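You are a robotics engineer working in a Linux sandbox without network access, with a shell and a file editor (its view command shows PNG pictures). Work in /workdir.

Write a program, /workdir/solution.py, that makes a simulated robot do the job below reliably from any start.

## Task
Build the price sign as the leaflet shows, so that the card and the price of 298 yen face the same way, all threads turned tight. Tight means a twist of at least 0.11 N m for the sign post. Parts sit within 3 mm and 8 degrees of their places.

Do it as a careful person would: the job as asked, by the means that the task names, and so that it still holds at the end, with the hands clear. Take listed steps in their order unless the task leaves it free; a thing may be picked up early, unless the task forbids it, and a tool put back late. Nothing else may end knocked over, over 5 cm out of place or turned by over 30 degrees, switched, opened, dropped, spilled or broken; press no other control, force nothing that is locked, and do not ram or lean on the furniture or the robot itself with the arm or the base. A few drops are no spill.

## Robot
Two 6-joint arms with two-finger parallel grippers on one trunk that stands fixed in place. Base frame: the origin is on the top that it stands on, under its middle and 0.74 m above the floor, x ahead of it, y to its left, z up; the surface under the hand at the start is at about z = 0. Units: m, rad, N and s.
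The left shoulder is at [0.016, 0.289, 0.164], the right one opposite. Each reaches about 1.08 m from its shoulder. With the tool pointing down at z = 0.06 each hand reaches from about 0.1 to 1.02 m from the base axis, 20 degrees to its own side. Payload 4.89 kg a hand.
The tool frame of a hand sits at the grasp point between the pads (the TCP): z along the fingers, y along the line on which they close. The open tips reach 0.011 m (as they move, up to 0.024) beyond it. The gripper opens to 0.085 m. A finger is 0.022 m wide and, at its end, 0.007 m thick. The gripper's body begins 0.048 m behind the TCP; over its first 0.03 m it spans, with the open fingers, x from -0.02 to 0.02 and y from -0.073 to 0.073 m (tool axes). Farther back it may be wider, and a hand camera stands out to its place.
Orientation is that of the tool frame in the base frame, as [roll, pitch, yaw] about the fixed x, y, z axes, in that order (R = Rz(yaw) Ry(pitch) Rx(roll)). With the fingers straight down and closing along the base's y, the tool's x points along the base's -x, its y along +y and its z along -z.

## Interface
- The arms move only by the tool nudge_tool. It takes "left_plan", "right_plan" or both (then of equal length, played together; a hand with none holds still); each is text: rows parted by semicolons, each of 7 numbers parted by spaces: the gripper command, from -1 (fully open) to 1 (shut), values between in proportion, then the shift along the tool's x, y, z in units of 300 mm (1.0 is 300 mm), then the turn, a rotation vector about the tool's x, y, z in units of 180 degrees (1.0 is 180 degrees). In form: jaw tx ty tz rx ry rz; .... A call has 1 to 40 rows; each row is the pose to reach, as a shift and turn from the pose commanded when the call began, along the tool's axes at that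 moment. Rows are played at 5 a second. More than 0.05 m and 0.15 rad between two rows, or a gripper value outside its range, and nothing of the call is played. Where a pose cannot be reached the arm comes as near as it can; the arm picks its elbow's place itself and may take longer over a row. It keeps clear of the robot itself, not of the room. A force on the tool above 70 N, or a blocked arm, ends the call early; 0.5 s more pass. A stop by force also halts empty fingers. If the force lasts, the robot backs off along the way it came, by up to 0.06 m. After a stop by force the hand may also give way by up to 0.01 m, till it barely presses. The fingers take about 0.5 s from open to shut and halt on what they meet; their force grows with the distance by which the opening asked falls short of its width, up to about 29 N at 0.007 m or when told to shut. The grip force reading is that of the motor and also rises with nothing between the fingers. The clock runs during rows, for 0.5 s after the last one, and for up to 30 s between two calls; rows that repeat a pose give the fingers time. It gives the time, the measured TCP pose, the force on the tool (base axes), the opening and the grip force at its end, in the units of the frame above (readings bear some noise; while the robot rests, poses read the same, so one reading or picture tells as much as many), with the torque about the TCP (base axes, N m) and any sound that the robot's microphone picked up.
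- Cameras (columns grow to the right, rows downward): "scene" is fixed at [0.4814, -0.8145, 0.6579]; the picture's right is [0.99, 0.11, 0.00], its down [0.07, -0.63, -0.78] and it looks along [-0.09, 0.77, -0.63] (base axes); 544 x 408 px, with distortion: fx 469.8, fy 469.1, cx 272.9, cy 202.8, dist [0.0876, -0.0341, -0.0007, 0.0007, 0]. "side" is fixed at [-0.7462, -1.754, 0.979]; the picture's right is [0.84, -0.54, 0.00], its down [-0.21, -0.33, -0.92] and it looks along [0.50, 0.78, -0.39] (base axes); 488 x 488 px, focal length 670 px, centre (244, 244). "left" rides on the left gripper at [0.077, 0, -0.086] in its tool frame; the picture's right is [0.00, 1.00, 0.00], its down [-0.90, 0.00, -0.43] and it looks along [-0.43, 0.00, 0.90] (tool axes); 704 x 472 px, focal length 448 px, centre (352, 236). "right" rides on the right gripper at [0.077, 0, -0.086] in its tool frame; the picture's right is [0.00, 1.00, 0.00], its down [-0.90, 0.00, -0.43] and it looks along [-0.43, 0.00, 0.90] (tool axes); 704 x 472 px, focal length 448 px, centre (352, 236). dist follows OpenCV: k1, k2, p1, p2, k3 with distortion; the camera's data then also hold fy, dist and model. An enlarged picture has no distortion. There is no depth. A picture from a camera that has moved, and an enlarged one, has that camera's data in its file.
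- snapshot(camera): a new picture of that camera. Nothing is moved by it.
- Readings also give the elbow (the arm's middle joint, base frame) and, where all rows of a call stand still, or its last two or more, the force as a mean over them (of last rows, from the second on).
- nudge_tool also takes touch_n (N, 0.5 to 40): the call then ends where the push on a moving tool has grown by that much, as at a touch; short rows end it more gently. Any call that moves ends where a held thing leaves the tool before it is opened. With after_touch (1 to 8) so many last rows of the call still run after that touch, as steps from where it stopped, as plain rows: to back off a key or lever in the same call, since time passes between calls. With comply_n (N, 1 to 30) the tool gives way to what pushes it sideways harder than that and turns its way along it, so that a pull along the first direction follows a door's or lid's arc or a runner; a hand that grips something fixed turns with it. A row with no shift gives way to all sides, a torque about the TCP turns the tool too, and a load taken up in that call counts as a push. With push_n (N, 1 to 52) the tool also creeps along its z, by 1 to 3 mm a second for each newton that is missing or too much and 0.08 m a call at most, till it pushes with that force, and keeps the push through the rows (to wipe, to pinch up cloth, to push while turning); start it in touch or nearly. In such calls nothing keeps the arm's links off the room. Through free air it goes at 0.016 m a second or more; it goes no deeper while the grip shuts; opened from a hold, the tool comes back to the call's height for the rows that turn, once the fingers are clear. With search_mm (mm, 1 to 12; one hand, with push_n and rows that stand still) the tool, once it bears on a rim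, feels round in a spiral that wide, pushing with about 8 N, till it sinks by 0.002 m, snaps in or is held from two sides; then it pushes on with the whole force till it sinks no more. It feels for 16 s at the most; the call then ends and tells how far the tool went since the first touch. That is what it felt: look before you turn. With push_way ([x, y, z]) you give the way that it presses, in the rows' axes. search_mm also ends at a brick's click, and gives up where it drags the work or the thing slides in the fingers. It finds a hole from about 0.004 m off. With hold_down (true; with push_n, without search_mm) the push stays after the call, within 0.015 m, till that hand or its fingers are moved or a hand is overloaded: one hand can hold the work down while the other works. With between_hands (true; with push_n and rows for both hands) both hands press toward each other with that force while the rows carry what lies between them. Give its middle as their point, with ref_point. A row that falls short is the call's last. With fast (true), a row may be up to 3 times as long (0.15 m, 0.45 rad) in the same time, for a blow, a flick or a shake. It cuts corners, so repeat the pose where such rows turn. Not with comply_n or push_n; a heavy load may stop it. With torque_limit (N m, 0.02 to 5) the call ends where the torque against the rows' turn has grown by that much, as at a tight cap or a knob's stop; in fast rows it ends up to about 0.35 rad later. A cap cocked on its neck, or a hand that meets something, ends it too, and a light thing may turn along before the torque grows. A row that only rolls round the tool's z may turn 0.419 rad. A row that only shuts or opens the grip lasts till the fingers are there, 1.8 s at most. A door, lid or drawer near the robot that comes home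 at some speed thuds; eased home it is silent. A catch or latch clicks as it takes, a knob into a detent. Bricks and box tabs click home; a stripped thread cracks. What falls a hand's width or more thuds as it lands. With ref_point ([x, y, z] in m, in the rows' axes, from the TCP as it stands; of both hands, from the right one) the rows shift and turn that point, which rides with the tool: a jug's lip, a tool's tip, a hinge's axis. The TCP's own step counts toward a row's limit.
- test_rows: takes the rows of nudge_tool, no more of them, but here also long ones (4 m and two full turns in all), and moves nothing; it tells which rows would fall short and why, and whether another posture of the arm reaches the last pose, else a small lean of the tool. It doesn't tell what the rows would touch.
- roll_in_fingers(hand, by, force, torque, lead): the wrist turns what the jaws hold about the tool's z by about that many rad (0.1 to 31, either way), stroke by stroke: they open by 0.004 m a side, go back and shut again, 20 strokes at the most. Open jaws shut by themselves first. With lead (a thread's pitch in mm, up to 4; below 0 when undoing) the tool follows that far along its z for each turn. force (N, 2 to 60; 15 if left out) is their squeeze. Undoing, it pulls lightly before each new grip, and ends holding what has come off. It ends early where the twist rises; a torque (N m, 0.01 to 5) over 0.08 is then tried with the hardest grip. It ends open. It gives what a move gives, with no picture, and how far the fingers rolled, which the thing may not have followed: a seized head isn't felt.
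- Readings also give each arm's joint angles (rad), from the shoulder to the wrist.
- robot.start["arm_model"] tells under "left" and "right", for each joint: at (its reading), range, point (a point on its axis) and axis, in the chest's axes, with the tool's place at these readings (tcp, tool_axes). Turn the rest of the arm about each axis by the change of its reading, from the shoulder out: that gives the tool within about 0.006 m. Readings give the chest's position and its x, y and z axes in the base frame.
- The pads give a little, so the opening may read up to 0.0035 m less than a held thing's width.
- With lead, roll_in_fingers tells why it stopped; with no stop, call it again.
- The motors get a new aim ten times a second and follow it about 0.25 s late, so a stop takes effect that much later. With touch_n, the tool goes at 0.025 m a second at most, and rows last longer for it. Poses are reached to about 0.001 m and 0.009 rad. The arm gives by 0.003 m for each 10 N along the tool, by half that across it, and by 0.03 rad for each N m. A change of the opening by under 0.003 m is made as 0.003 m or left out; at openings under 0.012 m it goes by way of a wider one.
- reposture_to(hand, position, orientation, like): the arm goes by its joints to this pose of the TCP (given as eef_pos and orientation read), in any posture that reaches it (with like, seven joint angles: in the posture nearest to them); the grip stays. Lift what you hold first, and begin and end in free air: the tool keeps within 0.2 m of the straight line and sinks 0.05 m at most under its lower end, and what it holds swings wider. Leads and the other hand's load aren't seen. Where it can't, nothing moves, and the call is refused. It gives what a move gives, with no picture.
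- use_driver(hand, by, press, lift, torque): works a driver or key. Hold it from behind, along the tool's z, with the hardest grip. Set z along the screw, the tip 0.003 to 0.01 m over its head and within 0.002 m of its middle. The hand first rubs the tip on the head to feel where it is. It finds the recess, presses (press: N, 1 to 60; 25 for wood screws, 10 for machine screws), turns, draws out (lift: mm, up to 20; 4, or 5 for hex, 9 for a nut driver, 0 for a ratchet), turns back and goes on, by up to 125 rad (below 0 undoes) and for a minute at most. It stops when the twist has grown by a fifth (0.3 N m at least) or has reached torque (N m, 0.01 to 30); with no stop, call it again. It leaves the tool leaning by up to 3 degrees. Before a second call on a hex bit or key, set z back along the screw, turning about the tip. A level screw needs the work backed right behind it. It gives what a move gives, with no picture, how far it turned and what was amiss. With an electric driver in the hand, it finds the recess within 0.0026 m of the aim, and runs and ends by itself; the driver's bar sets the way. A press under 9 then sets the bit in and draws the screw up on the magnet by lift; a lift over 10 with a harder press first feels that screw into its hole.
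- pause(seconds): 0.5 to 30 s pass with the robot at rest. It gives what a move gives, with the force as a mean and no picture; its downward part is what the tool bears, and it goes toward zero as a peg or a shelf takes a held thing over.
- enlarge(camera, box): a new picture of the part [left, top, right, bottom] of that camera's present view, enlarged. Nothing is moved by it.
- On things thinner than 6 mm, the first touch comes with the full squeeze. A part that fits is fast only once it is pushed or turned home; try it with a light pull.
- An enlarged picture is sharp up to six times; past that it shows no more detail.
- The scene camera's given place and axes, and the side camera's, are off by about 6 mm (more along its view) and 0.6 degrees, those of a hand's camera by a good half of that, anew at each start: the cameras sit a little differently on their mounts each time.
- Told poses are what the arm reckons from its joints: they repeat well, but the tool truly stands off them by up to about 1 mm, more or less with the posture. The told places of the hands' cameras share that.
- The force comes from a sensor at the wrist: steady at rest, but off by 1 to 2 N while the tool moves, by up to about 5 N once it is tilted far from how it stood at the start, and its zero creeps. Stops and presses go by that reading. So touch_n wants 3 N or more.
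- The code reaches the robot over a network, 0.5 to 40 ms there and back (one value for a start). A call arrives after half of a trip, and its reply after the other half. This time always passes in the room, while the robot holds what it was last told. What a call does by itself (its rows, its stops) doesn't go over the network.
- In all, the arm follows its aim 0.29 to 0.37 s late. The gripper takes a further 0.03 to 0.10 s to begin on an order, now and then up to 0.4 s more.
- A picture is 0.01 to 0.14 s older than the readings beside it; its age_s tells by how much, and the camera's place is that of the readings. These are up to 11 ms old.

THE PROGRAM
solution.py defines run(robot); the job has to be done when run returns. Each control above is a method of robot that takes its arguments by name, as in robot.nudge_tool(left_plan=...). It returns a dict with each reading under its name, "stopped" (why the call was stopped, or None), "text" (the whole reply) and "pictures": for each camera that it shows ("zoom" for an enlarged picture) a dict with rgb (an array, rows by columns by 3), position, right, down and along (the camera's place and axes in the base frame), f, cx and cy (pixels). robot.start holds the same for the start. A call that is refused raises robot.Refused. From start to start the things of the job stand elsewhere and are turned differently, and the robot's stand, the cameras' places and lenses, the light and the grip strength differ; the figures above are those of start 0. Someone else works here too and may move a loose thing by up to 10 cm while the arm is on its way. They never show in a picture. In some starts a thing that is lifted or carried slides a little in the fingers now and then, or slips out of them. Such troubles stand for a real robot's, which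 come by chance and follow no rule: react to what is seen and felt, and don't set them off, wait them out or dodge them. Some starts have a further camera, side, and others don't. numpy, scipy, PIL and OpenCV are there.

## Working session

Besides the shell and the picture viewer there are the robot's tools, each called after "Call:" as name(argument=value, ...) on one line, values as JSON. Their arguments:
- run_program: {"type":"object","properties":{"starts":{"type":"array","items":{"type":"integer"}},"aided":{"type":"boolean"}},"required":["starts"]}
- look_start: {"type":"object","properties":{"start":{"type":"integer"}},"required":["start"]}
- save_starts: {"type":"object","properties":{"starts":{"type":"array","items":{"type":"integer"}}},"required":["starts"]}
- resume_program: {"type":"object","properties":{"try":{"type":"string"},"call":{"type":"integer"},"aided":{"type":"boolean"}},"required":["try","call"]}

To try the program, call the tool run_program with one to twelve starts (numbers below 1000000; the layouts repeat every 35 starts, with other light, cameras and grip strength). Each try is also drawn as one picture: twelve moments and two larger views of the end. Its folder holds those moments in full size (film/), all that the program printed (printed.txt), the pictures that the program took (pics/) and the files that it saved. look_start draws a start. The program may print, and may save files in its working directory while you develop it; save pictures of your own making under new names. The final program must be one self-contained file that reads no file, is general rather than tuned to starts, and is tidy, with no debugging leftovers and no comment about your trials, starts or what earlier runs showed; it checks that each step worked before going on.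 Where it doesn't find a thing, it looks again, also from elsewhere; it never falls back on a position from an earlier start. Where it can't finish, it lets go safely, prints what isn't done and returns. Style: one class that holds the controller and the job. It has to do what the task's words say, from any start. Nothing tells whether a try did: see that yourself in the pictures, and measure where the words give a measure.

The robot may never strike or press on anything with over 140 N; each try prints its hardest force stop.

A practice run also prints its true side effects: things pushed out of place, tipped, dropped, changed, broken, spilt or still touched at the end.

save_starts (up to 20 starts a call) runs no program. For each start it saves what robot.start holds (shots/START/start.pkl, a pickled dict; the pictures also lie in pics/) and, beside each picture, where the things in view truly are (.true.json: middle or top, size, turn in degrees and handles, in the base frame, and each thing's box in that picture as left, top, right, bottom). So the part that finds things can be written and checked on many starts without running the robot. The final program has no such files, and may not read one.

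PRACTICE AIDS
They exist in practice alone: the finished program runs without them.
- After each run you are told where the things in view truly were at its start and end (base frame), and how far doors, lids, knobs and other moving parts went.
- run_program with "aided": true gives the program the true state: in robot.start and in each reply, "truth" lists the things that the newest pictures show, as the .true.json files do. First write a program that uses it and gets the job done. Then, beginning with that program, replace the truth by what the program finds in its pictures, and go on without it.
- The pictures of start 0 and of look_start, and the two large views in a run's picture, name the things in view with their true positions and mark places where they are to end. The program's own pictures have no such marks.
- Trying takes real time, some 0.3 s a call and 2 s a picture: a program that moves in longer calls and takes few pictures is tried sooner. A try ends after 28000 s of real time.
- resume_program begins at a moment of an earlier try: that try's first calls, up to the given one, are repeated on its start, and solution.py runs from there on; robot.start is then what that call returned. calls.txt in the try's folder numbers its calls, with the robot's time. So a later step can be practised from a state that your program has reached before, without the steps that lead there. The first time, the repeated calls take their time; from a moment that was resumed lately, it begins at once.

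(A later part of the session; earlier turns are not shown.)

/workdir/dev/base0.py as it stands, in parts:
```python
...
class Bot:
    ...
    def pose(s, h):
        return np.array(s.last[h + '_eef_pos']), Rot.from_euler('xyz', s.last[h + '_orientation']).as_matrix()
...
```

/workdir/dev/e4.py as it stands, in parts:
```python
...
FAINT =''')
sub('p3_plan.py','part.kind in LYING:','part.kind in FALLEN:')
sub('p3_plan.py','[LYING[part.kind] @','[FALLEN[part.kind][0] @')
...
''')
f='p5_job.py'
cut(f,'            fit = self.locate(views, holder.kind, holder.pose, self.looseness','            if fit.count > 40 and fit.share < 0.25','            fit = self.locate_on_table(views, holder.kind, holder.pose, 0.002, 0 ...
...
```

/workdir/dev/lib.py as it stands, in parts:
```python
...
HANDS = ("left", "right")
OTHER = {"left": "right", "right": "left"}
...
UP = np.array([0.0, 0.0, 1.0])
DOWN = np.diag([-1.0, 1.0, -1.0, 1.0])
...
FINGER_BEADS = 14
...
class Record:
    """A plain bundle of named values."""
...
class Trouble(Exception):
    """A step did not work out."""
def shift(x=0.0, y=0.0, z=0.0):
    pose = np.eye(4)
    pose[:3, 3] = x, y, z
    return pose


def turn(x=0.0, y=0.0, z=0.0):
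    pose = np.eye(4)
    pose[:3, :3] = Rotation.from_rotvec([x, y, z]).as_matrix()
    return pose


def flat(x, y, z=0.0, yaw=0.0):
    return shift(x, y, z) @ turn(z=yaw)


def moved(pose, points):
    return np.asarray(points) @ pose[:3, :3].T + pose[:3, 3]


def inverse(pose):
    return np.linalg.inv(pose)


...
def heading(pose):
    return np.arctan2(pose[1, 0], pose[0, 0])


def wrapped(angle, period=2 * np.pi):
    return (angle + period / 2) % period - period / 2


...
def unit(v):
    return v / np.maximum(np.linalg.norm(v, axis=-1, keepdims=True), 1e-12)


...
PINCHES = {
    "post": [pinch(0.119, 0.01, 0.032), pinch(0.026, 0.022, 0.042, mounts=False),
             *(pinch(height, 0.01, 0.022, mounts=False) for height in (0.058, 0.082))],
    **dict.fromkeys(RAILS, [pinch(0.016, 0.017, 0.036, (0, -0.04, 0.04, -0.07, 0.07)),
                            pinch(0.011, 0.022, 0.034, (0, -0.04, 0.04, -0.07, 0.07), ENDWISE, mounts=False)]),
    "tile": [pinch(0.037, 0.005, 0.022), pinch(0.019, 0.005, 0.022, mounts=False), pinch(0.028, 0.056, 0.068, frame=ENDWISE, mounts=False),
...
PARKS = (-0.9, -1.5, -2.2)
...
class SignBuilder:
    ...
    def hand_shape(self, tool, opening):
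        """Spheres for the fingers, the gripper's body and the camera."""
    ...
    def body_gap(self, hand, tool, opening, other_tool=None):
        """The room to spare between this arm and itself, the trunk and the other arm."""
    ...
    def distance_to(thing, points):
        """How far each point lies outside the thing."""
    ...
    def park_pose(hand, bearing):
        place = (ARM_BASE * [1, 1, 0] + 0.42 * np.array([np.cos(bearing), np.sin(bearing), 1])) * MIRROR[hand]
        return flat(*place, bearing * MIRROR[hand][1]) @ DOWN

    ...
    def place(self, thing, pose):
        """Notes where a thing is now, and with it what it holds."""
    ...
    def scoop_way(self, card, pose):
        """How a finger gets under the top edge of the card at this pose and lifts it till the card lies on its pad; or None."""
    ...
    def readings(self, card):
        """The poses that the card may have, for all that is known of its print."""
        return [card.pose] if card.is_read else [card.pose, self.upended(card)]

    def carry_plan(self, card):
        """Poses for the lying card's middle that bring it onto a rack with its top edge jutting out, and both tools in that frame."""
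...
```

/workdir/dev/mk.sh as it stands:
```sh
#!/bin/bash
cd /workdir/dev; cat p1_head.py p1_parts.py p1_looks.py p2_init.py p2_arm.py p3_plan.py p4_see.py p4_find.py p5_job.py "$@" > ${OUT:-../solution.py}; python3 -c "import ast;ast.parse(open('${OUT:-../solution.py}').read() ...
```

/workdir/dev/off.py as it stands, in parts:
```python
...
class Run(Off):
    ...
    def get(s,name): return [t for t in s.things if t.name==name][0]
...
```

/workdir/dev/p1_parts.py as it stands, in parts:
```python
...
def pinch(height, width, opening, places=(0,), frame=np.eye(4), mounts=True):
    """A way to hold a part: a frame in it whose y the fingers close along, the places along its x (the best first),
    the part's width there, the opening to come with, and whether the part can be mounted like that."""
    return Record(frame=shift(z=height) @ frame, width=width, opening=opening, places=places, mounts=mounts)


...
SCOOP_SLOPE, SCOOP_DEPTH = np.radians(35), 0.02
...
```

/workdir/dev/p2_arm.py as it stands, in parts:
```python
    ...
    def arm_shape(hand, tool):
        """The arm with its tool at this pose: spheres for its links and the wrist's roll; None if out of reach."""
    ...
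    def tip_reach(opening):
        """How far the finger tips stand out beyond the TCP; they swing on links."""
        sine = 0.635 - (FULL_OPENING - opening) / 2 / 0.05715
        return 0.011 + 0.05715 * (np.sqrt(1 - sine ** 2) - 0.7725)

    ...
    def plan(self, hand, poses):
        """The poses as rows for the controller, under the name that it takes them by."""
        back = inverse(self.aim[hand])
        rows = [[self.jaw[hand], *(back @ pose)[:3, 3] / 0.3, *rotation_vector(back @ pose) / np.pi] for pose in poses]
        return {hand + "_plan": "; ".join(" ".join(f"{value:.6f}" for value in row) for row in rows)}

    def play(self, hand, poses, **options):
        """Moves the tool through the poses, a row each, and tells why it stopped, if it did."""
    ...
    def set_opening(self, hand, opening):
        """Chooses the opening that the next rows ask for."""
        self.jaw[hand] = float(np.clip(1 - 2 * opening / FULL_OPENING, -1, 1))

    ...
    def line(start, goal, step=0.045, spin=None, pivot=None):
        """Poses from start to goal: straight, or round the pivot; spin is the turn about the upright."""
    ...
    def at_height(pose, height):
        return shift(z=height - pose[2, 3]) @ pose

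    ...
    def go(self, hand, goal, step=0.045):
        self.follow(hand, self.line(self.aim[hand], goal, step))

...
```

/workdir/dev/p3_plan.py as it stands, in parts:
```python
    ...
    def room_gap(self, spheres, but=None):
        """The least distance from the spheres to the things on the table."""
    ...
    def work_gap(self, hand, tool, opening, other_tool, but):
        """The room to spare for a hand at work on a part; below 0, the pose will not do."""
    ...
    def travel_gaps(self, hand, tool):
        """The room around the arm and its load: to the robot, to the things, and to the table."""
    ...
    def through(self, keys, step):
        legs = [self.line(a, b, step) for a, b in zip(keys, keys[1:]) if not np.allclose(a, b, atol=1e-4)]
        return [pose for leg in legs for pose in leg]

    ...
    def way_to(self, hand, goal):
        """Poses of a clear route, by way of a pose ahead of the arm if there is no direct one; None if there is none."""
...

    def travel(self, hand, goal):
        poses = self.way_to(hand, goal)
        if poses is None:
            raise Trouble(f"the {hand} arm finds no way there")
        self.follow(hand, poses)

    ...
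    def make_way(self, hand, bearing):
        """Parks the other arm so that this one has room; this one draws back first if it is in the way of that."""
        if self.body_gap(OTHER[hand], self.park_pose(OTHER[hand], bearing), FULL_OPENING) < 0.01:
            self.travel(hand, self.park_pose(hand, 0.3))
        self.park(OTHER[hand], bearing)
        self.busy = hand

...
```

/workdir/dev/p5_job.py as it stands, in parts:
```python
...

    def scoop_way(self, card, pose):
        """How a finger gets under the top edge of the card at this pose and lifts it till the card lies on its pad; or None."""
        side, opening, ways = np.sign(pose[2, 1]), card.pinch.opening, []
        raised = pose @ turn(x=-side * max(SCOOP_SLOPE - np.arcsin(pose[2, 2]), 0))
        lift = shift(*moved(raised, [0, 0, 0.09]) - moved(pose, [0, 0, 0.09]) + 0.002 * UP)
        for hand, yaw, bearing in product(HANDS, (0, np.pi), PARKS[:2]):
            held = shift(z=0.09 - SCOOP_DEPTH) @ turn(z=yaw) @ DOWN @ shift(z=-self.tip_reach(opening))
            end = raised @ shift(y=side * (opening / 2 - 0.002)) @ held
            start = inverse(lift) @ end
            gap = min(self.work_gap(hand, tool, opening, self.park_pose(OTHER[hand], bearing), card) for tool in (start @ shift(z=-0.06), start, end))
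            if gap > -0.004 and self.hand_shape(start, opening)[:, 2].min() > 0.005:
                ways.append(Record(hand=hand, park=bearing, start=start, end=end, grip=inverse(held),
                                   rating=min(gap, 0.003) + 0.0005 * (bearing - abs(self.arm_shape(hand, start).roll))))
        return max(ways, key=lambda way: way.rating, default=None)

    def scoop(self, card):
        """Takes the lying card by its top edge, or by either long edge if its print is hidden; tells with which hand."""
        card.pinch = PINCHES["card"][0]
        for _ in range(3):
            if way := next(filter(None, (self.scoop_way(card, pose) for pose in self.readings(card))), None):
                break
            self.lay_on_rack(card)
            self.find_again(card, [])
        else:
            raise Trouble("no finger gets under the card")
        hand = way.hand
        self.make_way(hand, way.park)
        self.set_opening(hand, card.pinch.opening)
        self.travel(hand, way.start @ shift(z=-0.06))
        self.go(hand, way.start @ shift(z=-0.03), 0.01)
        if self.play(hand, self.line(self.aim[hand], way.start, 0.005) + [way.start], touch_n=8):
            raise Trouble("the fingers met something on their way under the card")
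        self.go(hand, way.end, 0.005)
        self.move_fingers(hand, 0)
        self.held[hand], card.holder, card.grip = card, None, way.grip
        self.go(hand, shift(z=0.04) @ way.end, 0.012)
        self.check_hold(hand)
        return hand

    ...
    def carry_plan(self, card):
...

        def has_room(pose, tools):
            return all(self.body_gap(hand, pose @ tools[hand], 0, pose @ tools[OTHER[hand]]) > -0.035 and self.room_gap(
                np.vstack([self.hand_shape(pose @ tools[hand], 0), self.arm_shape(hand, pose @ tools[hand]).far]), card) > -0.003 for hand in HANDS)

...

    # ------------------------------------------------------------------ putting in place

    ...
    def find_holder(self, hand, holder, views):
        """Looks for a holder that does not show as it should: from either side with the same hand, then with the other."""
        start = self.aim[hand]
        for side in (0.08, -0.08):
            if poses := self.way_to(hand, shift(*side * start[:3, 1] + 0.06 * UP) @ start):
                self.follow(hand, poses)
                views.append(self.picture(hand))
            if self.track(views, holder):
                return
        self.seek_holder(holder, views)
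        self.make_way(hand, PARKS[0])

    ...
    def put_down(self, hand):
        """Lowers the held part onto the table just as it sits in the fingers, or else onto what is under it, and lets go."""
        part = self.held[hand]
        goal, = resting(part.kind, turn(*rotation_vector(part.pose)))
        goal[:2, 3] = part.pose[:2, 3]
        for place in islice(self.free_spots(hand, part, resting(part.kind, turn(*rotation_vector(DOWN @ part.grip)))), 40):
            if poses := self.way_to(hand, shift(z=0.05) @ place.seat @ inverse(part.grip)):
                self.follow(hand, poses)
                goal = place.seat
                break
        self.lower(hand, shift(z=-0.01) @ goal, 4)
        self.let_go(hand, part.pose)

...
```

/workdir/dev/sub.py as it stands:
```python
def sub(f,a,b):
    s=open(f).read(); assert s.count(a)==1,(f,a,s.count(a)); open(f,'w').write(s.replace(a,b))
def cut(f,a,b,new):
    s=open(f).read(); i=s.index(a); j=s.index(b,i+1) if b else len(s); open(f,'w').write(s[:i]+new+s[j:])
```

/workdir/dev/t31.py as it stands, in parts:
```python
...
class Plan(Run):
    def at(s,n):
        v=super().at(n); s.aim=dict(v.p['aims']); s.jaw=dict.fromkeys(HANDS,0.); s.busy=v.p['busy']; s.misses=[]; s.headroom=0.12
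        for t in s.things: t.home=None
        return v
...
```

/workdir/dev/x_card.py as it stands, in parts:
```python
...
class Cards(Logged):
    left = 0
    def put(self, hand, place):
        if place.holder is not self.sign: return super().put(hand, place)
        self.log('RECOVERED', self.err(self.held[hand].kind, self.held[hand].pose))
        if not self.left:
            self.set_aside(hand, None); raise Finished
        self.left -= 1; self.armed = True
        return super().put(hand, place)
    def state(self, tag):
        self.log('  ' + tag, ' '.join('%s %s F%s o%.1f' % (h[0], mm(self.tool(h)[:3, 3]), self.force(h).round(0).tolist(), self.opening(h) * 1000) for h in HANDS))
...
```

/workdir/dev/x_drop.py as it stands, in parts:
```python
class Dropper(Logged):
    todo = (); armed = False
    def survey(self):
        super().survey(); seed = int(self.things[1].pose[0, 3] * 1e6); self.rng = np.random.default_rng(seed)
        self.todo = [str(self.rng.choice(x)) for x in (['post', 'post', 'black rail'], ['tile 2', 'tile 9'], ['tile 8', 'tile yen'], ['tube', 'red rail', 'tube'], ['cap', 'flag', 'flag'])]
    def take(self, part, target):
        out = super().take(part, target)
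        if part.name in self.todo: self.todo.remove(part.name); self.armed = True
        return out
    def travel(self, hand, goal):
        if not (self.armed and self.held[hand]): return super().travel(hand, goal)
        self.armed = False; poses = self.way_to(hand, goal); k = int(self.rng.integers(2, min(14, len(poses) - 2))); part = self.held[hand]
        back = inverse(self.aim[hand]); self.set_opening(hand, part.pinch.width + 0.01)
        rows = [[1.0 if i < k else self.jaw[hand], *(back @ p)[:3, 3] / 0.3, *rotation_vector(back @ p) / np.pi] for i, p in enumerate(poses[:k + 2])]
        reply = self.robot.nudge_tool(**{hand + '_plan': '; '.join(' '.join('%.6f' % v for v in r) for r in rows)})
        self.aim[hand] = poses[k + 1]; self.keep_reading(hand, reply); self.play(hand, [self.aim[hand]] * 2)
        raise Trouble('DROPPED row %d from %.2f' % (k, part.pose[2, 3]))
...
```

View /workdir/dev/m1.png

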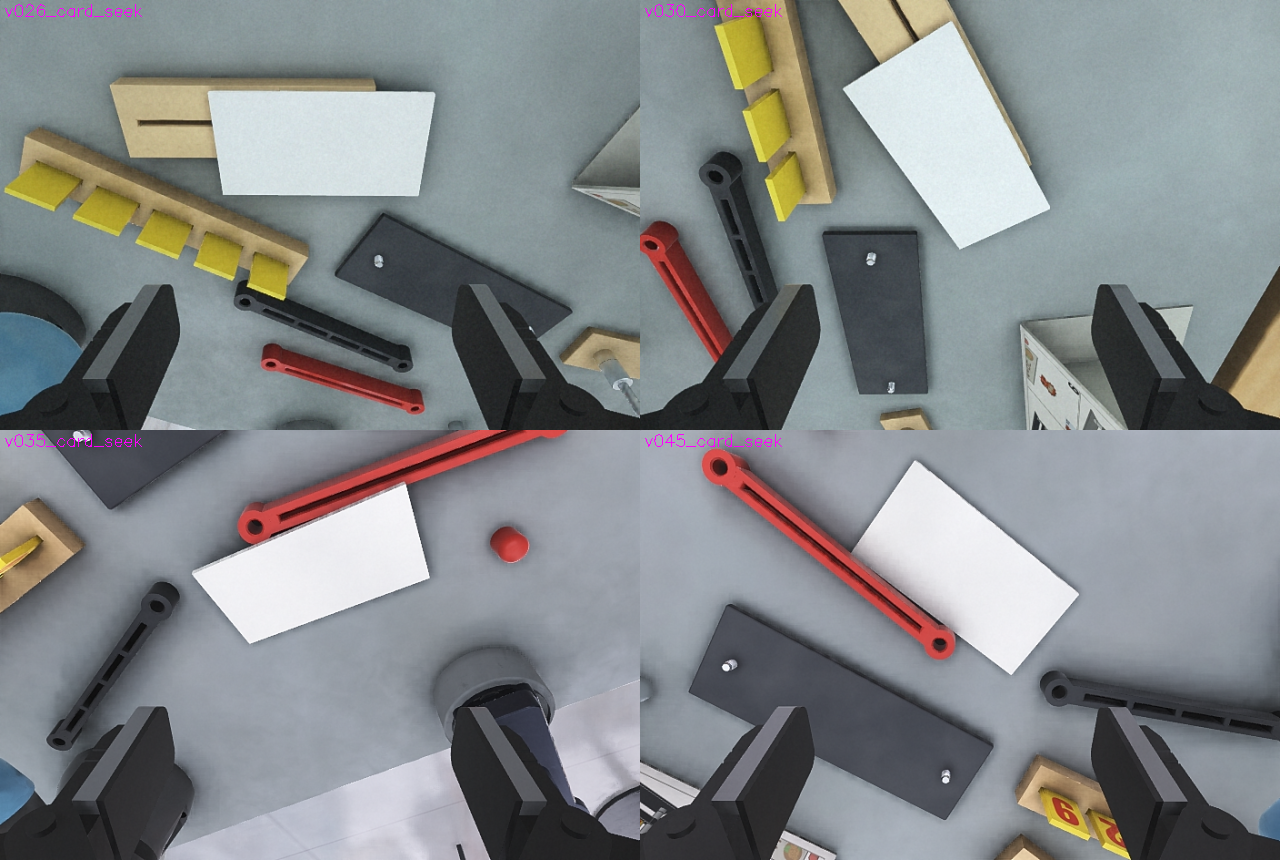

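```bash
cd /workdir/dev; OUT=lib.py ./mk.sh x_log.py; cat t31.py | head -30; sed -n '/v28 SCOOP/,/v35 SOUGHT/p' ../runs/031_start205/log.txt | cut -c1-150; cat > t47.py <<'EOF'
from t31 import *
r=Plan('031_start204'); v=r.at(27); r.held=dict.fromkeys(HANDS); p=r.get('card'); p.is_read=False; p.pinch=PINCHES['card'][0]
for q in r.readings(p):
    w=r.scoop_way(p,q)
    if w:
        print(w.hand,w.rating,w.start[:3,2],w.start[:3,0],w.start[:3,3])
        for tool in (w.start@shift(z=-0.06),w.start@shift(z=-0.03),w.start@shift(z=-0.015),w.start,w.end):
            s=r.hand_shape(tool,0.026)
            print([(t.name,int(np.argmin(g)),round(g.min()*1000,1)) for t in r.things if t is not p for g in [r.distance_to(t,s[:,:3])-s[:,3]] if g.min()<0.01], round((s[:,2]-s[:,3]).min()*1000,1))
r=Plan('031_start205'); v=r.at(36); r.held=dict.fromkeys(HANDS); p=r.get('card'); p.is_read=False; p.pinch=PINCHES['card'][0]
poses,tools=r.carry_plan(p)
for h in HANDS: print(h,(poses[0]@tools[h])[:3,3]*1000,(poses[0]@tools[h])[:3,0],r.body_gap(h,poses[0]@tools[h],0,poses[0]@tools[OTHER[h]]),r.body_gap(h,poses[0]@tools[h],0,r.park_pose(OTHER[h],PARKS[2])))
EOF
python3 t47.py
```

```text
from off import *
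class Plan(Run):
    def at(s,n):
        v=super().at(n); s.aim=dict(v.p['aims']); s.jaw=dict.fromkeys(HANDS,0.); s.busy=v.p['busy']; s.misses=[]; s.headroom=0.12
        for t in s.things: t.home=None
        return v
    def opening(s,h): return 0.04
    def target(s,name): st=next(x for x in STEPS if x[0]==name); return Record(holder=s.sign,seat=shift(st[1],0,st[2]),entry=st[3])
def desc(w): return w and '%s w%.0f h%.0f tilt %.0f lean %.0f gap %.3f %s'%(w.hand,w.pinch.width*1e3,w.pinch.frame[2,3]*1e3,np.degrees(np.arccos(-w.grip[2,2].clip(-1,1))),np.degrees(np.arccos(-w.tool[2,2].clip(-1,1))),w.gap,'direct' if w.direct else '')
if __name__=='__main__':
    r=Plan('026_start16'); r.at(65); p=r.get('tile yen'); T=r.target('tile yen'); print(p.pose[:3,2],p.pose[:3,3])
    ways=list(islice(r.rated_grasps(p,r.pose_of(T)),16)); print(len(r.grasps(p)),len(ways))
    for w in ways[:16:2]:
        with r.supposing(p):
            h=w.hand; r.suppose_parked(h,w.park); r.held[h],r.aim[h]=p,shift(z=0.03)@w.tool; p.grip,p.pinch=w.grip,w.pinch
            spots=list(islice(r.free_spots(h,p,[FALLEN['tile'][0]@turn(z=y) for y in (0,np.pi)]),200)); roomy=[x for x in spots if r.placing(h,p,p,x.seat,[0])[1]>0.008]
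            print(desc(w),len(spots),len(roomy),max([r.placing(h,p,p,x.seat,[0])[1] for x in spots[:40]],default=0))
218 c71 v28 SCOOP [0.293 0.174 0.023] [0.   1.   0.03] read False
242 c78 v28   scooped l [321.5 749.4 419.8] F[-0.0, -0.0, 0.0] o85.0 r [292.4 104.0 125.4] F[-2.0, -1.0, -2.0] o3.9
242 c79 v29   held true-est [-2.4 0.6 -15.7] tilt 55
252 c82 v31   confirm card rack NO 0.91/64 w0.81 doubt [2.0 0.1] [-0.0 0.2] true-est [-0.7 -0.6 -0.0] tilt 0
258 c85 v31 TROUBLE card: the right arm did not get there (out of reach)
266 c89 v33   confirm card rack NO 0.94/62 w0.87 doubt [2.0 0.1] [-0.0 0.1] true-est [-0.7 -0.5 -0.0] tilt 0
274 c93 v33   PUTDOWN
287 c96 v33   lowered 4 left 27.9 
292 c99 v33 SEEK card
292 c99 v33 SEEKHOLDER foot
297 c101 v34   confirm foot ok 0.95/207 w0.97 doubt [0.1 0.1] [1.0 -0.6] true-est [-0.5 0.2 0.5] tilt 0
297 c101 v34   sight 1 8s [('0.82/85', [0.15, 0.086, 0.022], np.float64(0.0))]
312 c103 v35   sight 2 15s [('1.00/204', [0.153, 0.086, 0.002], np.float64(0.24))]
312 c103 v35 SOUGHT card [0.161 0.081 0.001] -> [0.153 0.086 0.002] up 0.24 on None true-est [-0.7 -0.4 -0.0] tilt 76
right -0.00021620884122251728 [ 0.71  0.41 -0.57] [ 0.5  -0.87 -0.01] [0.41 0.21 0.03]
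[] 36.7
[('tile rack', 17, np.float64(9.5))] 19.5
[('tile rack', 17, np.float64(7.6))] 10.9
[('tile rack', 19, np.float64(7.0)), ('tile 9', 25, np.float64(4.9))] 2.3
[] 56.9
left [201.65 172.9   33.67] [-0.96  0.11 -0.24] -0.011214427876867057 -0.011214427876867057
right [180.17  -9.03  33.67] [-0.96  0.11 -0.24] -0.020790948825746357 -0.020790948825746357
```

```bash
cd /workdir/dev; cat > t47.py <<'EOF'
from t31 import *
for run,n in (('031_start204',27),('031_start200',40),('031_start201',30),('031_start201',47),('031_start202',38),('031_start205',28)):
  r=Plan(run); v=r.at(n); r.held=dict.fromkeys(HANDS); p=r.get('card'); p.is_read=run.endswith('200'); p.pinch=PINCHES['card'][0]
  for q in r.readings(p):
    w=r.scoop_way(p,q)
    if w:
        s=r.hand_shape(w.start,0.026); print(run,n,w.hand,'%.4f'%w.rating,'finger %.1f body %.1f'%(r.room_gap(s[:FINGER_BEADS],p)*1e3,r.room_gap(s[FINGER_BEADS:],p)*1e3),'palm %.1f'%(r.room_gap(s[20:],p)*1e3),'low %.1f %.1f'%((s[:FINGER_BEADS,2]-s[:FINGER_BEADS,3]).min()*1e3,(s[FINGER_BEADS:,2]-s[FINGER_BEADS:,3]).min()*1e3))
r=Plan('031_start205')
for n in (30,31,32,33):
    v=r.at(n); t=r.aim['right']; a=r.arm_shape('right',t); print(n,v.name,t[:3,3],t[:3,2],t[:3,1],a and (a.roll,a.pan), r.body_gap('right',t,0.004))
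EOF
python3 t47.py; sed -n 80,88p ../runs/031_start205/calls.txt
```

```text
031_start204 27 right -0.0002 finger 10.5 body 4.9 palm 4.9 low 2.3 8.9
031_start200 40 left -0.0014 finger 8.9 body 39.7 palm 76.0 low 1.2 7.8
031_start201 30 right 0.0001 finger 10.9 body 5.2 palm 25.6 low 2.4 9.0
031_start201 47 right -0.0004 finger 9.1 body 14.4 palm 26.2 low 1.9 8.5
031_start202 38 left -0.0006 finger 8.9 body 18.8 palm 19.3 low 1.7 8.3
031_start205 28 right 0.0021 finger 11.3 body 12.5 palm 45.1 low 5.1 11.7
30 v030_survey [0.29 0.1  0.13] [ 0.    0.82 -0.57] [0.   0.57 0.82] (np.float64(0.8855486316396048), np.float64(0.6100483096701419)) 0.13101212735873985
31 v031_card_held [0.43 0.36 0.16] [-0.01  0.   -1.  ] [ 0.98 -0.18 -0.01] (np.float64(2.7141581559309707), np.float64(0.9655714019940631)) 0.06133395881921484
32 v032_survey [0.51 0.33 0.22] [ 0.    0.01 -1.  ] [ 0.98 -0.18  0.  ] None -1.0
33 v033_card_held [0.43 0.36 0.16] [ 0.    0.01 -1.  ] [ 0.98 -0.18  0.  ] (np.float64(2.715211335197499), np.float64(0.9655887769131464)) 0.06029407432056162
80 241.9 s snapshot
81 251.7 s nudge_tool
82 251.7 s snapshot
83 256.5 s nudge_tool
84 257.4 s nudge_tool
85 258.3 s nudge_tool
86 259.6 s nudge_tool
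87 259.6 s snapshot
88 265.8 s nudge_tool
```

```bash
cd /workdir/dev; cat > e5.py <<'EOF'
from sub import *
f='p5_job.py'
cut(f,"    def scoop_way(self, card, pose):","    def scoop(self, card):",'''    def scoop_way(self, card, pose, spare):
        """How a finger gets under the top edge of the card at this pose and lifts it till the card lies on its pad,
        with that much room to spare for the palm; or None."""
        side, opening, ways = np.sign(pose[2, 1]), card.pinch.opening, []
        raised = pose @ turn(x=-side * max(SCOOP_SLOPE - np.arcsin(pose[2, 2]), 0))
        lift = shift(*moved(raised, [0, 0, 0.09]) - moved(pose, [0, 0, 0.09]) + 0.002 * UP)
        for hand, yaw, bearing in product(HANDS, (0, np.pi), PARKS[:2]):
            held = shift(z=0.09 - SCOOP_DEPTH) @ turn(z=yaw) @ DOWN @ shift(z=-self.tip_reach(opening))
            end = raised @ shift(y=side * (opening / 2 - 0.002)) @ held
            start = inverse(lift) @ end
            spheres, parked = self.hand_shape(start, opening), self.park_pose(OTHER[hand], bearing)
            gap = min(self.work_gap(hand, tool, opening, parked, card) for tool in (start @ shift(z=-0.06), start, end))
            if gap > -0.004 and spheres[:, 2].min() > 0.005 and self.room_gap(spheres[-6:], card) > spare:
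                ways.append(Record(hand=hand, park=bearing, start=start, end=end, grip=inverse(held),
                                   rating=min(gap, 0.003) + 0.0005 * (bearing - abs(self.arm_shape(hand, start).roll))))
        return max(ways, key=lambda way: way.rating, default=None)

''')
sub(f,"(self.scoop_way(card, pose) for pose in self.readings(card))","(self.scoop_way(card, pose, 0.011) for pose in self.readings(card))")
cut(f,"        def has_room(pose, tools):","    # ------------------------------------------------------------------ putting in place",'''        def has_room(hand, tool, other_tool):
            if self.body_gap(hand, tool, 0, self.park_pose(OTHER[hand], PARKS[-1])) < -0.008 or self.body_gap(hand, tool, 0, other_tool) < -0.035:
                return False
            return self.room_gap(np.vstack([self.hand_shape(tool, 0), self.arm_shape(hand, tool).far]), card) > -0.003

        def is_clear(pose, tools, gap):
            return (self.room_gap(np.pad(moved(pose, outline), ((0, 0), (0, 1))), card) > gap
                    and all(has_room(hand, pose @ tools[hand], pose @ tools[OTHER[hand]]) for hand in tools))
        for start, goal in pairs:
            if not is_clear(shift(z=0.004) @ goal, {}, 0.003) or not self.scoop_way(card, goal @ inverse(middle), 0.018):
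                continue
            for end, *yaws in product((1, -1), (1, -1), (1, -1)):
                tools = {hand: flat(x * 0.0916, 0, self.tip_reach(0) - 0.002, yaw * np.pi / 2) @ DOWN for hand, x, yaw in zip(HANDS, (end, -end), yaws)}
                for height in (0.06, 0.1, 0.2) if is_clear(start, tools, -1) and is_clear(goal, tools, -1) else ():
                    keys = [start, self.at_height(start, height), self.at_height(goal, height), goal]
                    if all(is_clear(pose, tools, 0.015) for pose in self.line(*keys[1:3], 0.03)):
                        ways = (self.through(keys, step) for step in np.arange(0.006, 0.045, 0.002))
                        return next(([start] * 5 + poses + [goal] for poses in ways if len(poses) < 35), None), tools
        raise Trouble("the two hands find no way to lift the card")

    def lay_on_rack(self, card):
        """Lifts the lying card between the finger tips of both hands and lays it on a rack."""
        poses, tools = self.carry_plan(card)
        beside = {hand: poses[0] @ shift(np.sign(tool[0, 3]) * 0.005, 0, -0.002) @ tool for hand, tool in tools.items()}
        self.make_way("right", PARKS[0])
        for hand in ("right", "left"):
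            self.set_opening(hand, 0)
            self.travel(hand, beside[hand] @ shift(z=-0.03))
        rows = {}
        for hand in HANDS:
            if self.play(hand, self.line(self.aim[hand], beside[hand], 0.003) + [beside[hand]], touch_n=3):
                self.play(hand, [self.aim[hand] @ shift(z=-0.001)] * 2)
            if self.tool(hand)[2, 3] > beside[hand][2, 3] + 0.009:
                raise Trouble("a finger does not get down beside the card")
            rows |= self.plan(hand, [pose @ inverse(poses[0]) @ self.aim[hand] for pose in poses])
        self.reading = self.robot.nudge_tool(**rows, push_n=10, between_hands=True)
        self.aim = {hand: self.tool(hand) for hand in HANDS}
        card.pose = poses[-1] @ inverse(poses[0]) @ card.pose
        for hand in HANDS:
            outward = unit((self.aim[hand] - self.aim[OTHER[hand]])[:3, 3])
            self.go(hand, shift(*0.008 * outward + 0.001 * UP) @ self.aim[hand], 0.004)
        for hand in HANDS:
            self.go(hand, shift(z=0.06) @ self.aim[hand])

''')
sub(f,'''            if poses := self.way_to(hand, shift(*side * start[:3, 1] + 0.06 * UP) @ start):
''','''            if poses := self.way_within_reach(hand, shift(*side * start[:3, 1] + 0.06 * UP) @ start):
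''')
sub(f,"if poses := self.way_to(hand, shift(z=0.05) @ place.seat @ inverse(part.grip)):","if poses := self.way_within_reach(hand, shift(z=0.05) @ place.seat @ inverse(part.grip)):")
sub('p3_plan.py','''    def travel(self, hand, goal):''','''    def way_within_reach(self, hand, goal):
        """The same for a goal that may lie where the arm does not get."""
        return self.way_to(hand, goal) if self.travel_gaps(hand, goal)[0] > -0.008 else None

    def travel(self, hand, goal):''')
EOF
cat sub.py; python3 e5.py; grep -n "return next((\[start\]" p5_job.py
```

```text
def sub(f,a,b):
    s=open(f).read(); assert s.count(a)==1,(f,a,s.count(a)); open(f,'w').write(s.replace(a,b))
def cut(f,a,b,new):
    s=open(f).read(); i=s.index(a); j=s.index(b,i+1) if b else len(s); open(f,'w').write(s[:i]+new+s[j:])
209:                        return next(([start] * 5 + poses + [goal] for poses in ways if len(poses) < 35), None), tools
```

```bash
cd /workdir/dev; cat > e5.py <<'EOF'
from sub import *
f='p5_job.py'
cut(f,"                        ways = (self.through(keys, step) for","        raise Trouble(\"the two hands find no way",'''                        for step in np.arange(0.006, 0.036, 0.002):
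                            if len(poses := self.through(keys, step)) < 35:
                                return [start] * 5 + poses + [goal], tools
''')
sub('x_drop.py',"int(self.rng.integers(2, min(14, len(poses) - 2)))","int(self.rng.integers(min(self.first, len(poses) - 3), min(14, len(poses) - 2)))")
sub('x_drop.py',"todo = (); armed = False","todo = (); armed = False; first = 2")
sub('x_card.py',"    left = 0\n","    left = 0; first = 7\n")
sub('t46.py',"r.scoop_way(p,q)","r.scoop_way(p,q,0.011)")
EOF
python3 e5.py; OUT=lib.py ./mk.sh x_log.py; cat > t47.py <<'EOF'
from t31 import *
for run,n in (('031_start204',27),('031_start204',24),('031_start200',36),('031_start201',23),('031_start201',44),('031_start202',24),('031_start205',28),('031_start205',36)):
  r=Plan(run); v=r.at(n); r.held=dict.fromkeys(HANDS); p=r.get('card'); p.is_read=run.endswith('200'); p.pinch=PINCHES['card'][0]; t=time.time()
  print(run,n,[bool(r.scoop_way(p,q,0.011)) for q in r.readings(p)],end=' ')
  try: poses,tools=r.carry_plan(p); print(len(poses),poses[0][:3,3],poses[-1][:3,3],'%.0f'%np.degrees(wrapped(heading(poses[-1])-heading(poses[0]))),'%.0fs'%(time.time()-t))
  except Trouble as e: print(e,'%.0fs'%(time.time()-t))
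EOF
python3 t47.py; ./mk.sh x_log.py x_drop.py x_card.py
```

```text
031_start204 27 [False, True] 33 [0.44 0.23 0.02] [0.47 0.26 0.02] 0 0s
031_start204 24 [False, False] 37 [0.41 0.24 0.02] [0.47 0.25 0.02] -4 0s
031_start200 36 [False] 40 [0.49 0.1  0.  ] [0.45 0.16 0.02] 1 0s
031_start201 23 [False, False] 37 [0.4  0.15 0.01] [0.46 0.23 0.02] 3 0s
031_start201 44 [False, False] 35 [0.42 0.26 0.02] [0.46 0.23 0.02] 18 0s
031_start202 24 [False, False] 40 [0.43 0.13 0.01] [0.51 0.23 0.02] 13 0s
031_start205 28 [True, False] 37 [0.29 0.13 0.02] [0.44 0.3  0.02] -83 1s
031_start205 36 [False, False] the two hands find no way to lift the card 1s
```

Call:
run_program(starts=[206,207,208,209,210,211,204], aided=true)

```text
start 206: the program ran to its end; ended at 881 s after 153 calls; force stops 0; side effects: none; picture: runs/032_start206/film.png
truly, at the start (base frame, m): spacer tube middle [0.471, -0.15, 0.026], turned 85.0 degrees; red end cap middle [0.155, -0.214, 0.013], turned -93.0 degrees; spacer tube middle [0.331, -0.227, 0.026], turned 89.0 degrees; red end cap middle [0.164, -0.283, 0.013], turned 48.0 degrees; black price rail middle [0.454, 0.091, 0.011], turned 95.0 degrees; red card rail middle [0.173, 0.026, 0.011], turned 96.0 degrees; yen tile middle [0.349, 0.448, 0.034], turned -92.0 degrees; eight tile middle [0.346, 0.348, 0.034], turned -92.0 degrees; two tile middle [0.344, 0.298, 0.034], turned -92.0 degrees; nine tile middle [0.343, 0.248, 0.034], turned -92.0 degrees; croquette card middle [0.436, 0.342, 0.051], turned -84.0 degrees; orange offer flag middle [0.359, -0.363, 0.033], turned -42.0 degrees; sign post middle [0.442, -0.223, 0.088], turned 91.0 degrees; sign post middle [0.443, -0.303, 0.088], turned 91.0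 degrees; price sign leaflet middle [0.628, -0.272, 0.133], turned -93.0 degrees; peg block middle [0.443, -0.263, 0.012], turned -89.0 degrees
truly, at the end (base frame, m): spacer tube middle [0.471, -0.15, 0.026], turned 85.0 degrees; red end cap middle [0.155, -0.214, 0.013], turned -93.0 degrees; spacer tube middle [0.331, -0.227, 0.026], turned 89.0 degrees; red end cap middle [0.164, -0.283, 0.013], turned 48.0 degrees; black price rail middle [0.454, 0.091, 0.011], turned 95.0 degrees; red card rail middle [0.173, 0.026, 0.011], turned 96.0 degrees; yen tile middle [0.349, 0.448, 0.034], turned -92.0 degrees; eight tile middle [0.346, 0.348, 0.034], turned -92.0 degrees; two tile middle [0.345, 0.298, 0.034], turned -92.0 degrees; nine tile middle [0.343, 0.248, 0.034], turned -92.0 degrees; croquette card middle [0.384, 0.203, 0.02], turned -112.0 degrees; orange offer flag middle [0.359, -0.363, 0.033], turned -42.0 degrees; sign post middle [0.442, -0.223, 0.088], turned 91.0 degrees; sign post middle [0.443, -0.303, 0.088], turned 91.0 degrees; tasting cup middle [0.344, -0.78, 0.025], turned 90.0 degrees; tasting cup middle [0.262, -0.78, 0.025], turned 90.0 degrees

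start 207: the program ran to its end; ended at 1105 s after 276 calls; force stops 0; side effects: none; picture: runs/032_start207/film.png
truly, at the start (base frame, m): spacer tube middle [0.289, -0.06, 0.026], turned 27.0 degrees; red end cap middle [0.266, -0.204, 0.013], turned -84.0 degrees; spacer tube middle [0.261, 0.054, 0.026], turned -164.0 degrees; red end cap middle [0.215, 0.0, 0.013], turned 126.0 degrees; black price rail middle [0.078, 0.155, 0.011], turned 38.0 degrees; red card rail middle [0.153, -0.181, 0.011], turned 83.0 degrees; yen tile middle [0.282, 0.491, 0.034], turned -77.0 degrees; eight tile middle [0.304, 0.393, 0.034], turned -77.0 degrees; two tile middle [0.315, 0.344, 0.034], turned -77.0 degrees; nine tile middle [0.326, 0.296, 0.034], turned -77.0 degrees; croquette card middle [0.48, 0.432, 0.051], turned -75.0 degrees; orange offer flag middle [0.307, -0.297, 0.033], turned -77.0 degrees; sign post middle [0.437, -0.136, 0.088], turned 81.0 degrees; sign post middle [0.425, -0.215, 0.088], turned 81.0 degrees; price sign leaflet middle [0.634, -0.027, 0.133], turned -98.0 degrees; card rack middle [0.482, 0.432, 0.01], turned -75.0 degrees
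truly, at the end (base frame, m): spacer tube middle [0.289, -0.06, 0.026], turned 27.0 degrees; red end cap middle [0.266, -0.204, 0.013], turned -84.0 degrees; spacer tube middle [0.261, 0.054, 0.026], turned -164.0 degrees; red end cap middle [0.215, 0.0, 0.013], turned 126.0 degrees; black price rail middle [0.078, 0.155, 0.011], turned 38.0 degrees; red card rail middle [0.153, -0.181, 0.011], turned 83.0 degrees; yen tile middle [0.282, 0.491, 0.034], turned -77.0 degrees; eight tile middle [0.304, 0.393, 0.034], turned -77.0 degrees; two tile middle [0.315, 0.344, 0.034], turned -77.0 degrees; nine tile middle [0.326, 0.296, 0.034], turned -77.0 degrees; croquette card middle [0.471, 0.382, 0.022], turned -77.0 degrees; orange offer flag middle [0.307, -0.297, 0.033], turned -77.0 degrees; sign post middle [0.437, -0.136, 0.088], turned 81.0 degrees; sign post middle [0.425, -0.215, 0.088], turned 81.0 degrees; tasting cup middle [0.344, -0.68, 0.025], turned 90.0 degrees; clay teapot middle [0.193, -0.807, 0.032], turned 0.0 degrees

start 208: the program ran to its end; ended at 1124 s after 281 calls; force stops 1, the hardest at 70 N; side effects: none; picture: runs/032_start208/film.png
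truly, at the start (base frame, m): spacer tube middle [0.253, 0.051, 0.026], turned -77.0 degrees; red end cap middle [0.397, -0.105, 0.013], turned -92.0 degrees; spacer tube middle [0.397, -0.373, 0.026], turned 122.0 degrees; red end cap middle [0.193, -0.378, 0.013], turned -149.0 degrees; black price rail middle [0.136, 0.037, 0.011], turned 73.0 degrees; red card rail middle [0.245, -0.152, 0.011], turned -105.0 degrees; yen tile middle [0.246, 0.422, 0.034], turned -97.0 degrees; eight tile middle [0.234, 0.323, 0.034], turned -97.0 degrees; two tile middle [0.228, 0.273, 0.034], turned -97.0 degrees; nine tile middle [0.222, 0.224, 0.034], turned -97.0 degrees; croquette card middle [0.494, 0.236, 0.051], turned -62.0 degrees; orange offer flag middle [0.226, -0.317, 0.033], turned -113.0 degrees; sign post middle [0.346, -0.19, 0.088], turned 94.0 degrees; sign post middle [0.352, -0.269, 0.088], turned 94.0 degrees; price sign leaflet middle [0.597, -0.14, 0.133], turned -92.0 degrees; card rack middle [0.495, 0.236, 0.01], turned -62.0 degrees
truly, at the end (base frame, m): spacer tube middle [0.253, 0.051, 0.026], turned -77.0 degrees; red end cap middle [0.397, -0.105, 0.013], turned -92.0 degrees; spacer tube middle [0.397, -0.373, 0.026], turned 122.0 degrees; red end cap middle [0.193, -0.378, 0.013], turned -149.0 degrees; black price rail middle [0.136, 0.037, 0.011], turned 73.0 degrees; red card rail middle [0.245, -0.152, 0.011], turned -105.0 degrees; yen tile middle [0.246, 0.422, 0.034], turned -97.0 degrees; eight tile middle [0.234, 0.323, 0.034], turned -97.0 degrees; two tile middle [0.228, 0.273, 0.034], turned -97.0 degrees; nine tile middle [0.222, 0.224, 0.034], turned -97.0 degrees; croquette card middle [0.354, 0.084, 0.018], turned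 -87.0 degrees; orange offer flag middle [0.226, -0.317, 0.033], turned -113.0 degrees; sign post middle [0.346, -0.19, 0.088], turned 94.0 degrees; sign post middle [0.352, -0.269, 0.088], turned 94.0 degrees; tasting cup middle [0.344, -0.73, 0.025], turned 90.0 degrees; tasting cup middle [0.262, -0.73, 0.025], turned 90.0 degrees

start 209: the program ran to its end; ended at 768 s after 158 calls; force stops 0; side effects: none; picture: runs/032_start209/film.png
truly, at the start (base frame, m): spacer tube middle [0.114, -0.01, 0.026], turned -172.0 degrees; red end cap middle [0.298, -0.056, 0.013], turned 83.0 degrees; spacer tube middle [0.416, -0.315, 0.026], turned -115.0 degrees; red end cap middle [0.23, -0.235, 0.013], turned -45.0 degrees; black price rail middle [0.053, 0.191, 0.011], turned 9.0 degrees; red card rail middle [0.217, 0.106, 0.011], turned -97.0 degrees; yen tile middle [0.265, 0.497, 0.034], turned -85.0 degrees; eight tile middle [0.273, 0.398, 0.034], turned -85.0 degrees; two tile middle [0.277, 0.348, 0.034], turned -85.0 degrees; nine tile middle [0.281, 0.298, 0.034], turned -85.0 degrees; croquette card middle [0.4, 0.406, 0.051], turned -67.0 degrees; orange offer flag middle [0.368, -0.327, 0.033], turned -74.0 degrees; sign post middle [0.318, -0.124, 0.088], turned 89.0 degrees; sign post middle [0.317, -0.204, 0.088], turned 89.0 degrees; price sign leaflet middle [0.589, -0.09, 0.133], turned -90.0 degrees; card rack middle [0.401, 0.406, 0.01], turned -67.0 degrees
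truly, at the end (base frame, m): spacer tube middle [0.114, -0.01, 0.026], turned -172.0 degrees; red end cap middle [0.298, -0.056, 0.013], turned 83.0 degrees; spacer tube middle [0.416, -0.315, 0.026], turned -115.0 degrees; black price rail middle [0.053, 0.191, 0.011], turned 9.0 degrees; red card rail middle [0.217, 0.106, 0.011], turned -97.0 degrees; yen tile middle [0.265, 0.497, 0.034], turned -85.0 degrees; eight tile middle [0.273, 0.398, 0.034], turned -85.0 degrees; two tile middle [0.277, 0.348, 0.034], turned -85.0 degrees; nine tile middle [0.28, 0.298, 0.034], turned -85.0 degrees; croquette card middle [0.367, 0.349, 0.015], turned -67.0 degrees; orange offer flag middle [0.368, -0.327, 0.033], turned -74.0 degrees; sign post middle [0.318, -0.124, 0.088], turned 89.0 degrees; sign post middle [0.317, -0.204, 0.088], turned 89.0 degrees; tasting cup middle [0.294, -0.68, 0.025], turned 90.0 degrees; tasting cup middle [0.376, -0.68, 0.025], turned 90.0 degrees; clay teapot middle [0.143, -0.807, 0.032], turned 0.0 degrees

start 210: the program ran to its end; ended at 898 s after 188 calls; force stops 0; side effects: none; picture: runs/032_start210/film.png
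truly, at the start (base frame, m): spacer tube middle [0.399, -0.116, 0.026], turned -67.0 degrees; red end cap middle [0.259, -0.307, 0.013], turned 79.0 degrees; spacer tube middle [0.276, -0.398, 0.026], turned -49.0 degrees; red end cap middle [0.441, -0.404, 0.013], turned 87.0 degrees; black price rail middle [0.102, 0.205, 0.011], turned -38.0 degrees; red card rail middle [0.159, -0.022, 0.011], turned -102.0 degrees; yen tile middle [0.288, 0.361, 0.034], turned -102.0 degrees; eight tile middle [0.267, 0.263, 0.034], turned -102.0 degrees; two tile middle [0.257, 0.214, 0.034], turned -102.0 degrees; nine tile middle [0.246, 0.165, 0.034], turned -102.0 degrees; croquette card middle [0.494, 0.186, 0.051], turned -94.0 degrees; orange offer flag middle [0.199, -0.269, 0.033], turned -168.0 degrees; sign post middle [0.376, -0.266, 0.088], turned 77.0 degrees; sign post middle [0.357, -0.343, 0.088], turned 77.0 degrees; price sign leaflet middle [0.603, -0.205, 0.133], turned -94.0 degrees; card rack middle [0.495, 0.186, 0.01], turned -94.0 degrees
truly, at the end (base frame, m): spacer tube middle [0.399, -0.116, 0.026], turned -67.0 degrees; red end cap middle [0.259, -0.307, 0.013], turned 79.0 degrees; spacer tube middle [0.276, -0.398, 0.026], turned -49.0 degrees; red end cap middle [0.441, -0.404, 0.013], turned 87.0 degrees; black price rail middle [0.102, 0.205, 0.011], turned -38.0 degrees; nine tile middle [0.246, 0.165, 0.034], turned -102.0 degrees; croquette card middle [0.393, 0.171, 0.022], turned -114.0 degrees; orange offer flag middle [0.199, -0.269, 0.033], turned -168.0 degrees; sign post middle [0.376, -0.266, 0.088], turned 77.0 degrees; sign post middle [0.357, -0.343, 0.088], turned 77.0 degrees; tasting cup middle [0.294, -0.83,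 0.025], turned 90.0 degrees; tasting cup middle [0.376, -0.83, 0.025], turned 90.0 degrees; tasting cup middle [0.212, -0.83, 0.025], turned 90.0 degrees; tasting cup middle [0.13, -0.83, 0.025], turned 90.0 degrees

start 211: the program ran to its end; ended at 1438 s after 199 calls; force stops 0; side effects: none; picture: runs/032_start211/film.png
truly, at the start (base frame, m): spacer tube middle [0.141, -0.2, 0.026], turned -151.0 degrees; red end cap middle [0.122, 0.128, 0.013], turned 9.0 degrees; spacer tube middle [0.187, 0.076, 0.026], turned -74.0 degrees; red end cap middle [0.38, -0.367, 0.013], turned -15.0 degrees; black price rail middle [0.016, 0.214, 0.011], turned 72.0 degrees; red card rail middle [0.207, -0.197, 0.011], turned -89.0 degrees; yen tile middle [0.27, 0.527, 0.034], turned -102.0 degrees; eight tile middle [0.249, 0.429, 0.034], turned -102.0 degrees; two tile middle [0.238, 0.381, 0.034], turned -102.0 degrees; nine tile middle [0.228, 0.332, 0.034], turned -102.0 degrees; croquette card middle [0.502, 0.392, 0.051], turned -92.0 degrees; orange offer flag middle [0.349, -0.306, 0.033], turned 156.0 degrees; sign post middle [0.34, -0.088, 0.088], turned 83.0 degrees; sign post middle [0.33, -0.167, 0.088], turned 83.0 degrees; price sign leaflet middle [0.531, -0.1, 0.133], turned -88.0 degrees; card rack middle [0.503, 0.392, 0.01], turned -92.0 degrees
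truly, at the end (base frame, m): red end cap middle [0.38, -0.367, 0.013], turned -15.0 degrees; black price rail middle [0.016, 0.214, 0.011], turned 72.0 degrees; red card rail middle [0.207, -0.197, 0.011], turned -89.0 degrees; yen tile middle [0.27, 0.527, 0.034], turned -102.0 degrees; eight tile middle [0.249, 0.429, 0.034], turned -102.0 degrees; two tile middle [0.238, 0.381, 0.034], turned -102.0 degrees; nine tile middle [0.228, 0.332, 0.034], turned -102.0 degrees; croquette card middle [0.4, 0.239, 0.045], turned -90.0 degrees; orange offer flag middle [0.349, -0.306, 0.033], turned 156.0 degrees; sign post middle [0.34, -0.088, 0.088], turned 83.0 degrees; sign post middle [0.33, -0.167, 0.088], turned 83.0 degrees; tasting cup middle [0.294, -0.68, 0.025], turned 90.0 degrees; tasting cup middle [0.376, -0.68, 0.025], turned 90.0 degrees; tasting cup middle [0.212, -0.68, 0.025], turned 90.0 degrees; clay teapot middle [0.143, -0.807, 0.032], turned 0.0 degrees; tea tray leaflet middle [0.589, -0.88, 0.133], turned -90.0 degrees

start 204: the program ran to its end; ended at 1147 s after 303 calls; force stops 0; side effects: none; picture: runs/032_start204/film.png
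truly, at the start (base frame, m): spacer tube middle [0.145, -0.175, 0.026], turned -44.0 degrees; red end cap middle [0.198, -0.311, 0.013], turned -62.0 degrees; spacer tube middle [0.279, -0.266, 0.026], turned 6.0 degrees; red end cap middle [0.234, -0.378, 0.013], turned -24.0 degrees; black price rail middle [0.243, 0.103, 0.011], turned 89.0 degrees; red card rail middle [0.169, 0.033, 0.011], turned 93.0 degrees; yen tile middle [0.306, 0.41, 0.034], turned -89.0 degrees; eight tile middle [0.308, 0.31, 0.034], turned -89.0 degrees; two tile middle [0.309, 0.26, 0.034], turned -89.0 degrees; nine tile middle [0.31, 0.21, 0.034], turned -89.0 degrees; croquette card middle [0.427, 0.286, 0.051], turned -60.0 degrees; orange offer flag middle [0.395, -0.52, 0.033], turned -115.0 degrees; sign post middle [0.373, -0.206, 0.088], turned 104.0 degrees; sign post middle [0.392, -0.284, 0.088], turned 104.0 degrees; price sign leaflet middle [0.637, -0.187, 0.133], turned -83.0 degrees; peg block middle [0.382, -0.245, 0.012], turned -76.0 degrees
truly, at the end (base frame, m): spacer tube middle [0.145, -0.175, 0.026], turned -44.0 degrees; red end cap middle [0.198, -0.311, 0.013], turned -62.0 degrees; spacer tube middle [0.279, -0.266, 0.026], turned 6.0 degrees; red end cap middle [0.234, -0.378, 0.013], turned -24.0 degrees; black price rail middle [0.243, 0.103, 0.011], turned 89.0 degrees; red card rail middle [0.169, 0.033, 0.011], turned 93.0 degrees; yen tile middle [0.306, 0.41, 0.034], turned -89.0 degrees; eight tile middle [0.308, 0.31, 0.034], turned -89.0 degrees; two tile middle [0.307, 0.26, 0.034], turned -89.0 degrees; nine tile middle [0.309, 0.21, 0.034], turned -89.0 degrees; croquette card middle [0.435, 0.242, 0.022], turned -64.0 degrees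; orange offer flag middle [0.395, -0.52, 0.033], turned -115.0 degrees; sign post middle [0.373, -0.206, 0.088], turned 104.0 degrees; sign post middle [0.392, -0.284, 0.088], turned 104.0 degrees; tasting cup middle [0.344, -0.78, 0.025], turned 90.0 degrees; tasting cup middle [0.262, -0.78, 0.025], turned 90.0 degrees
```

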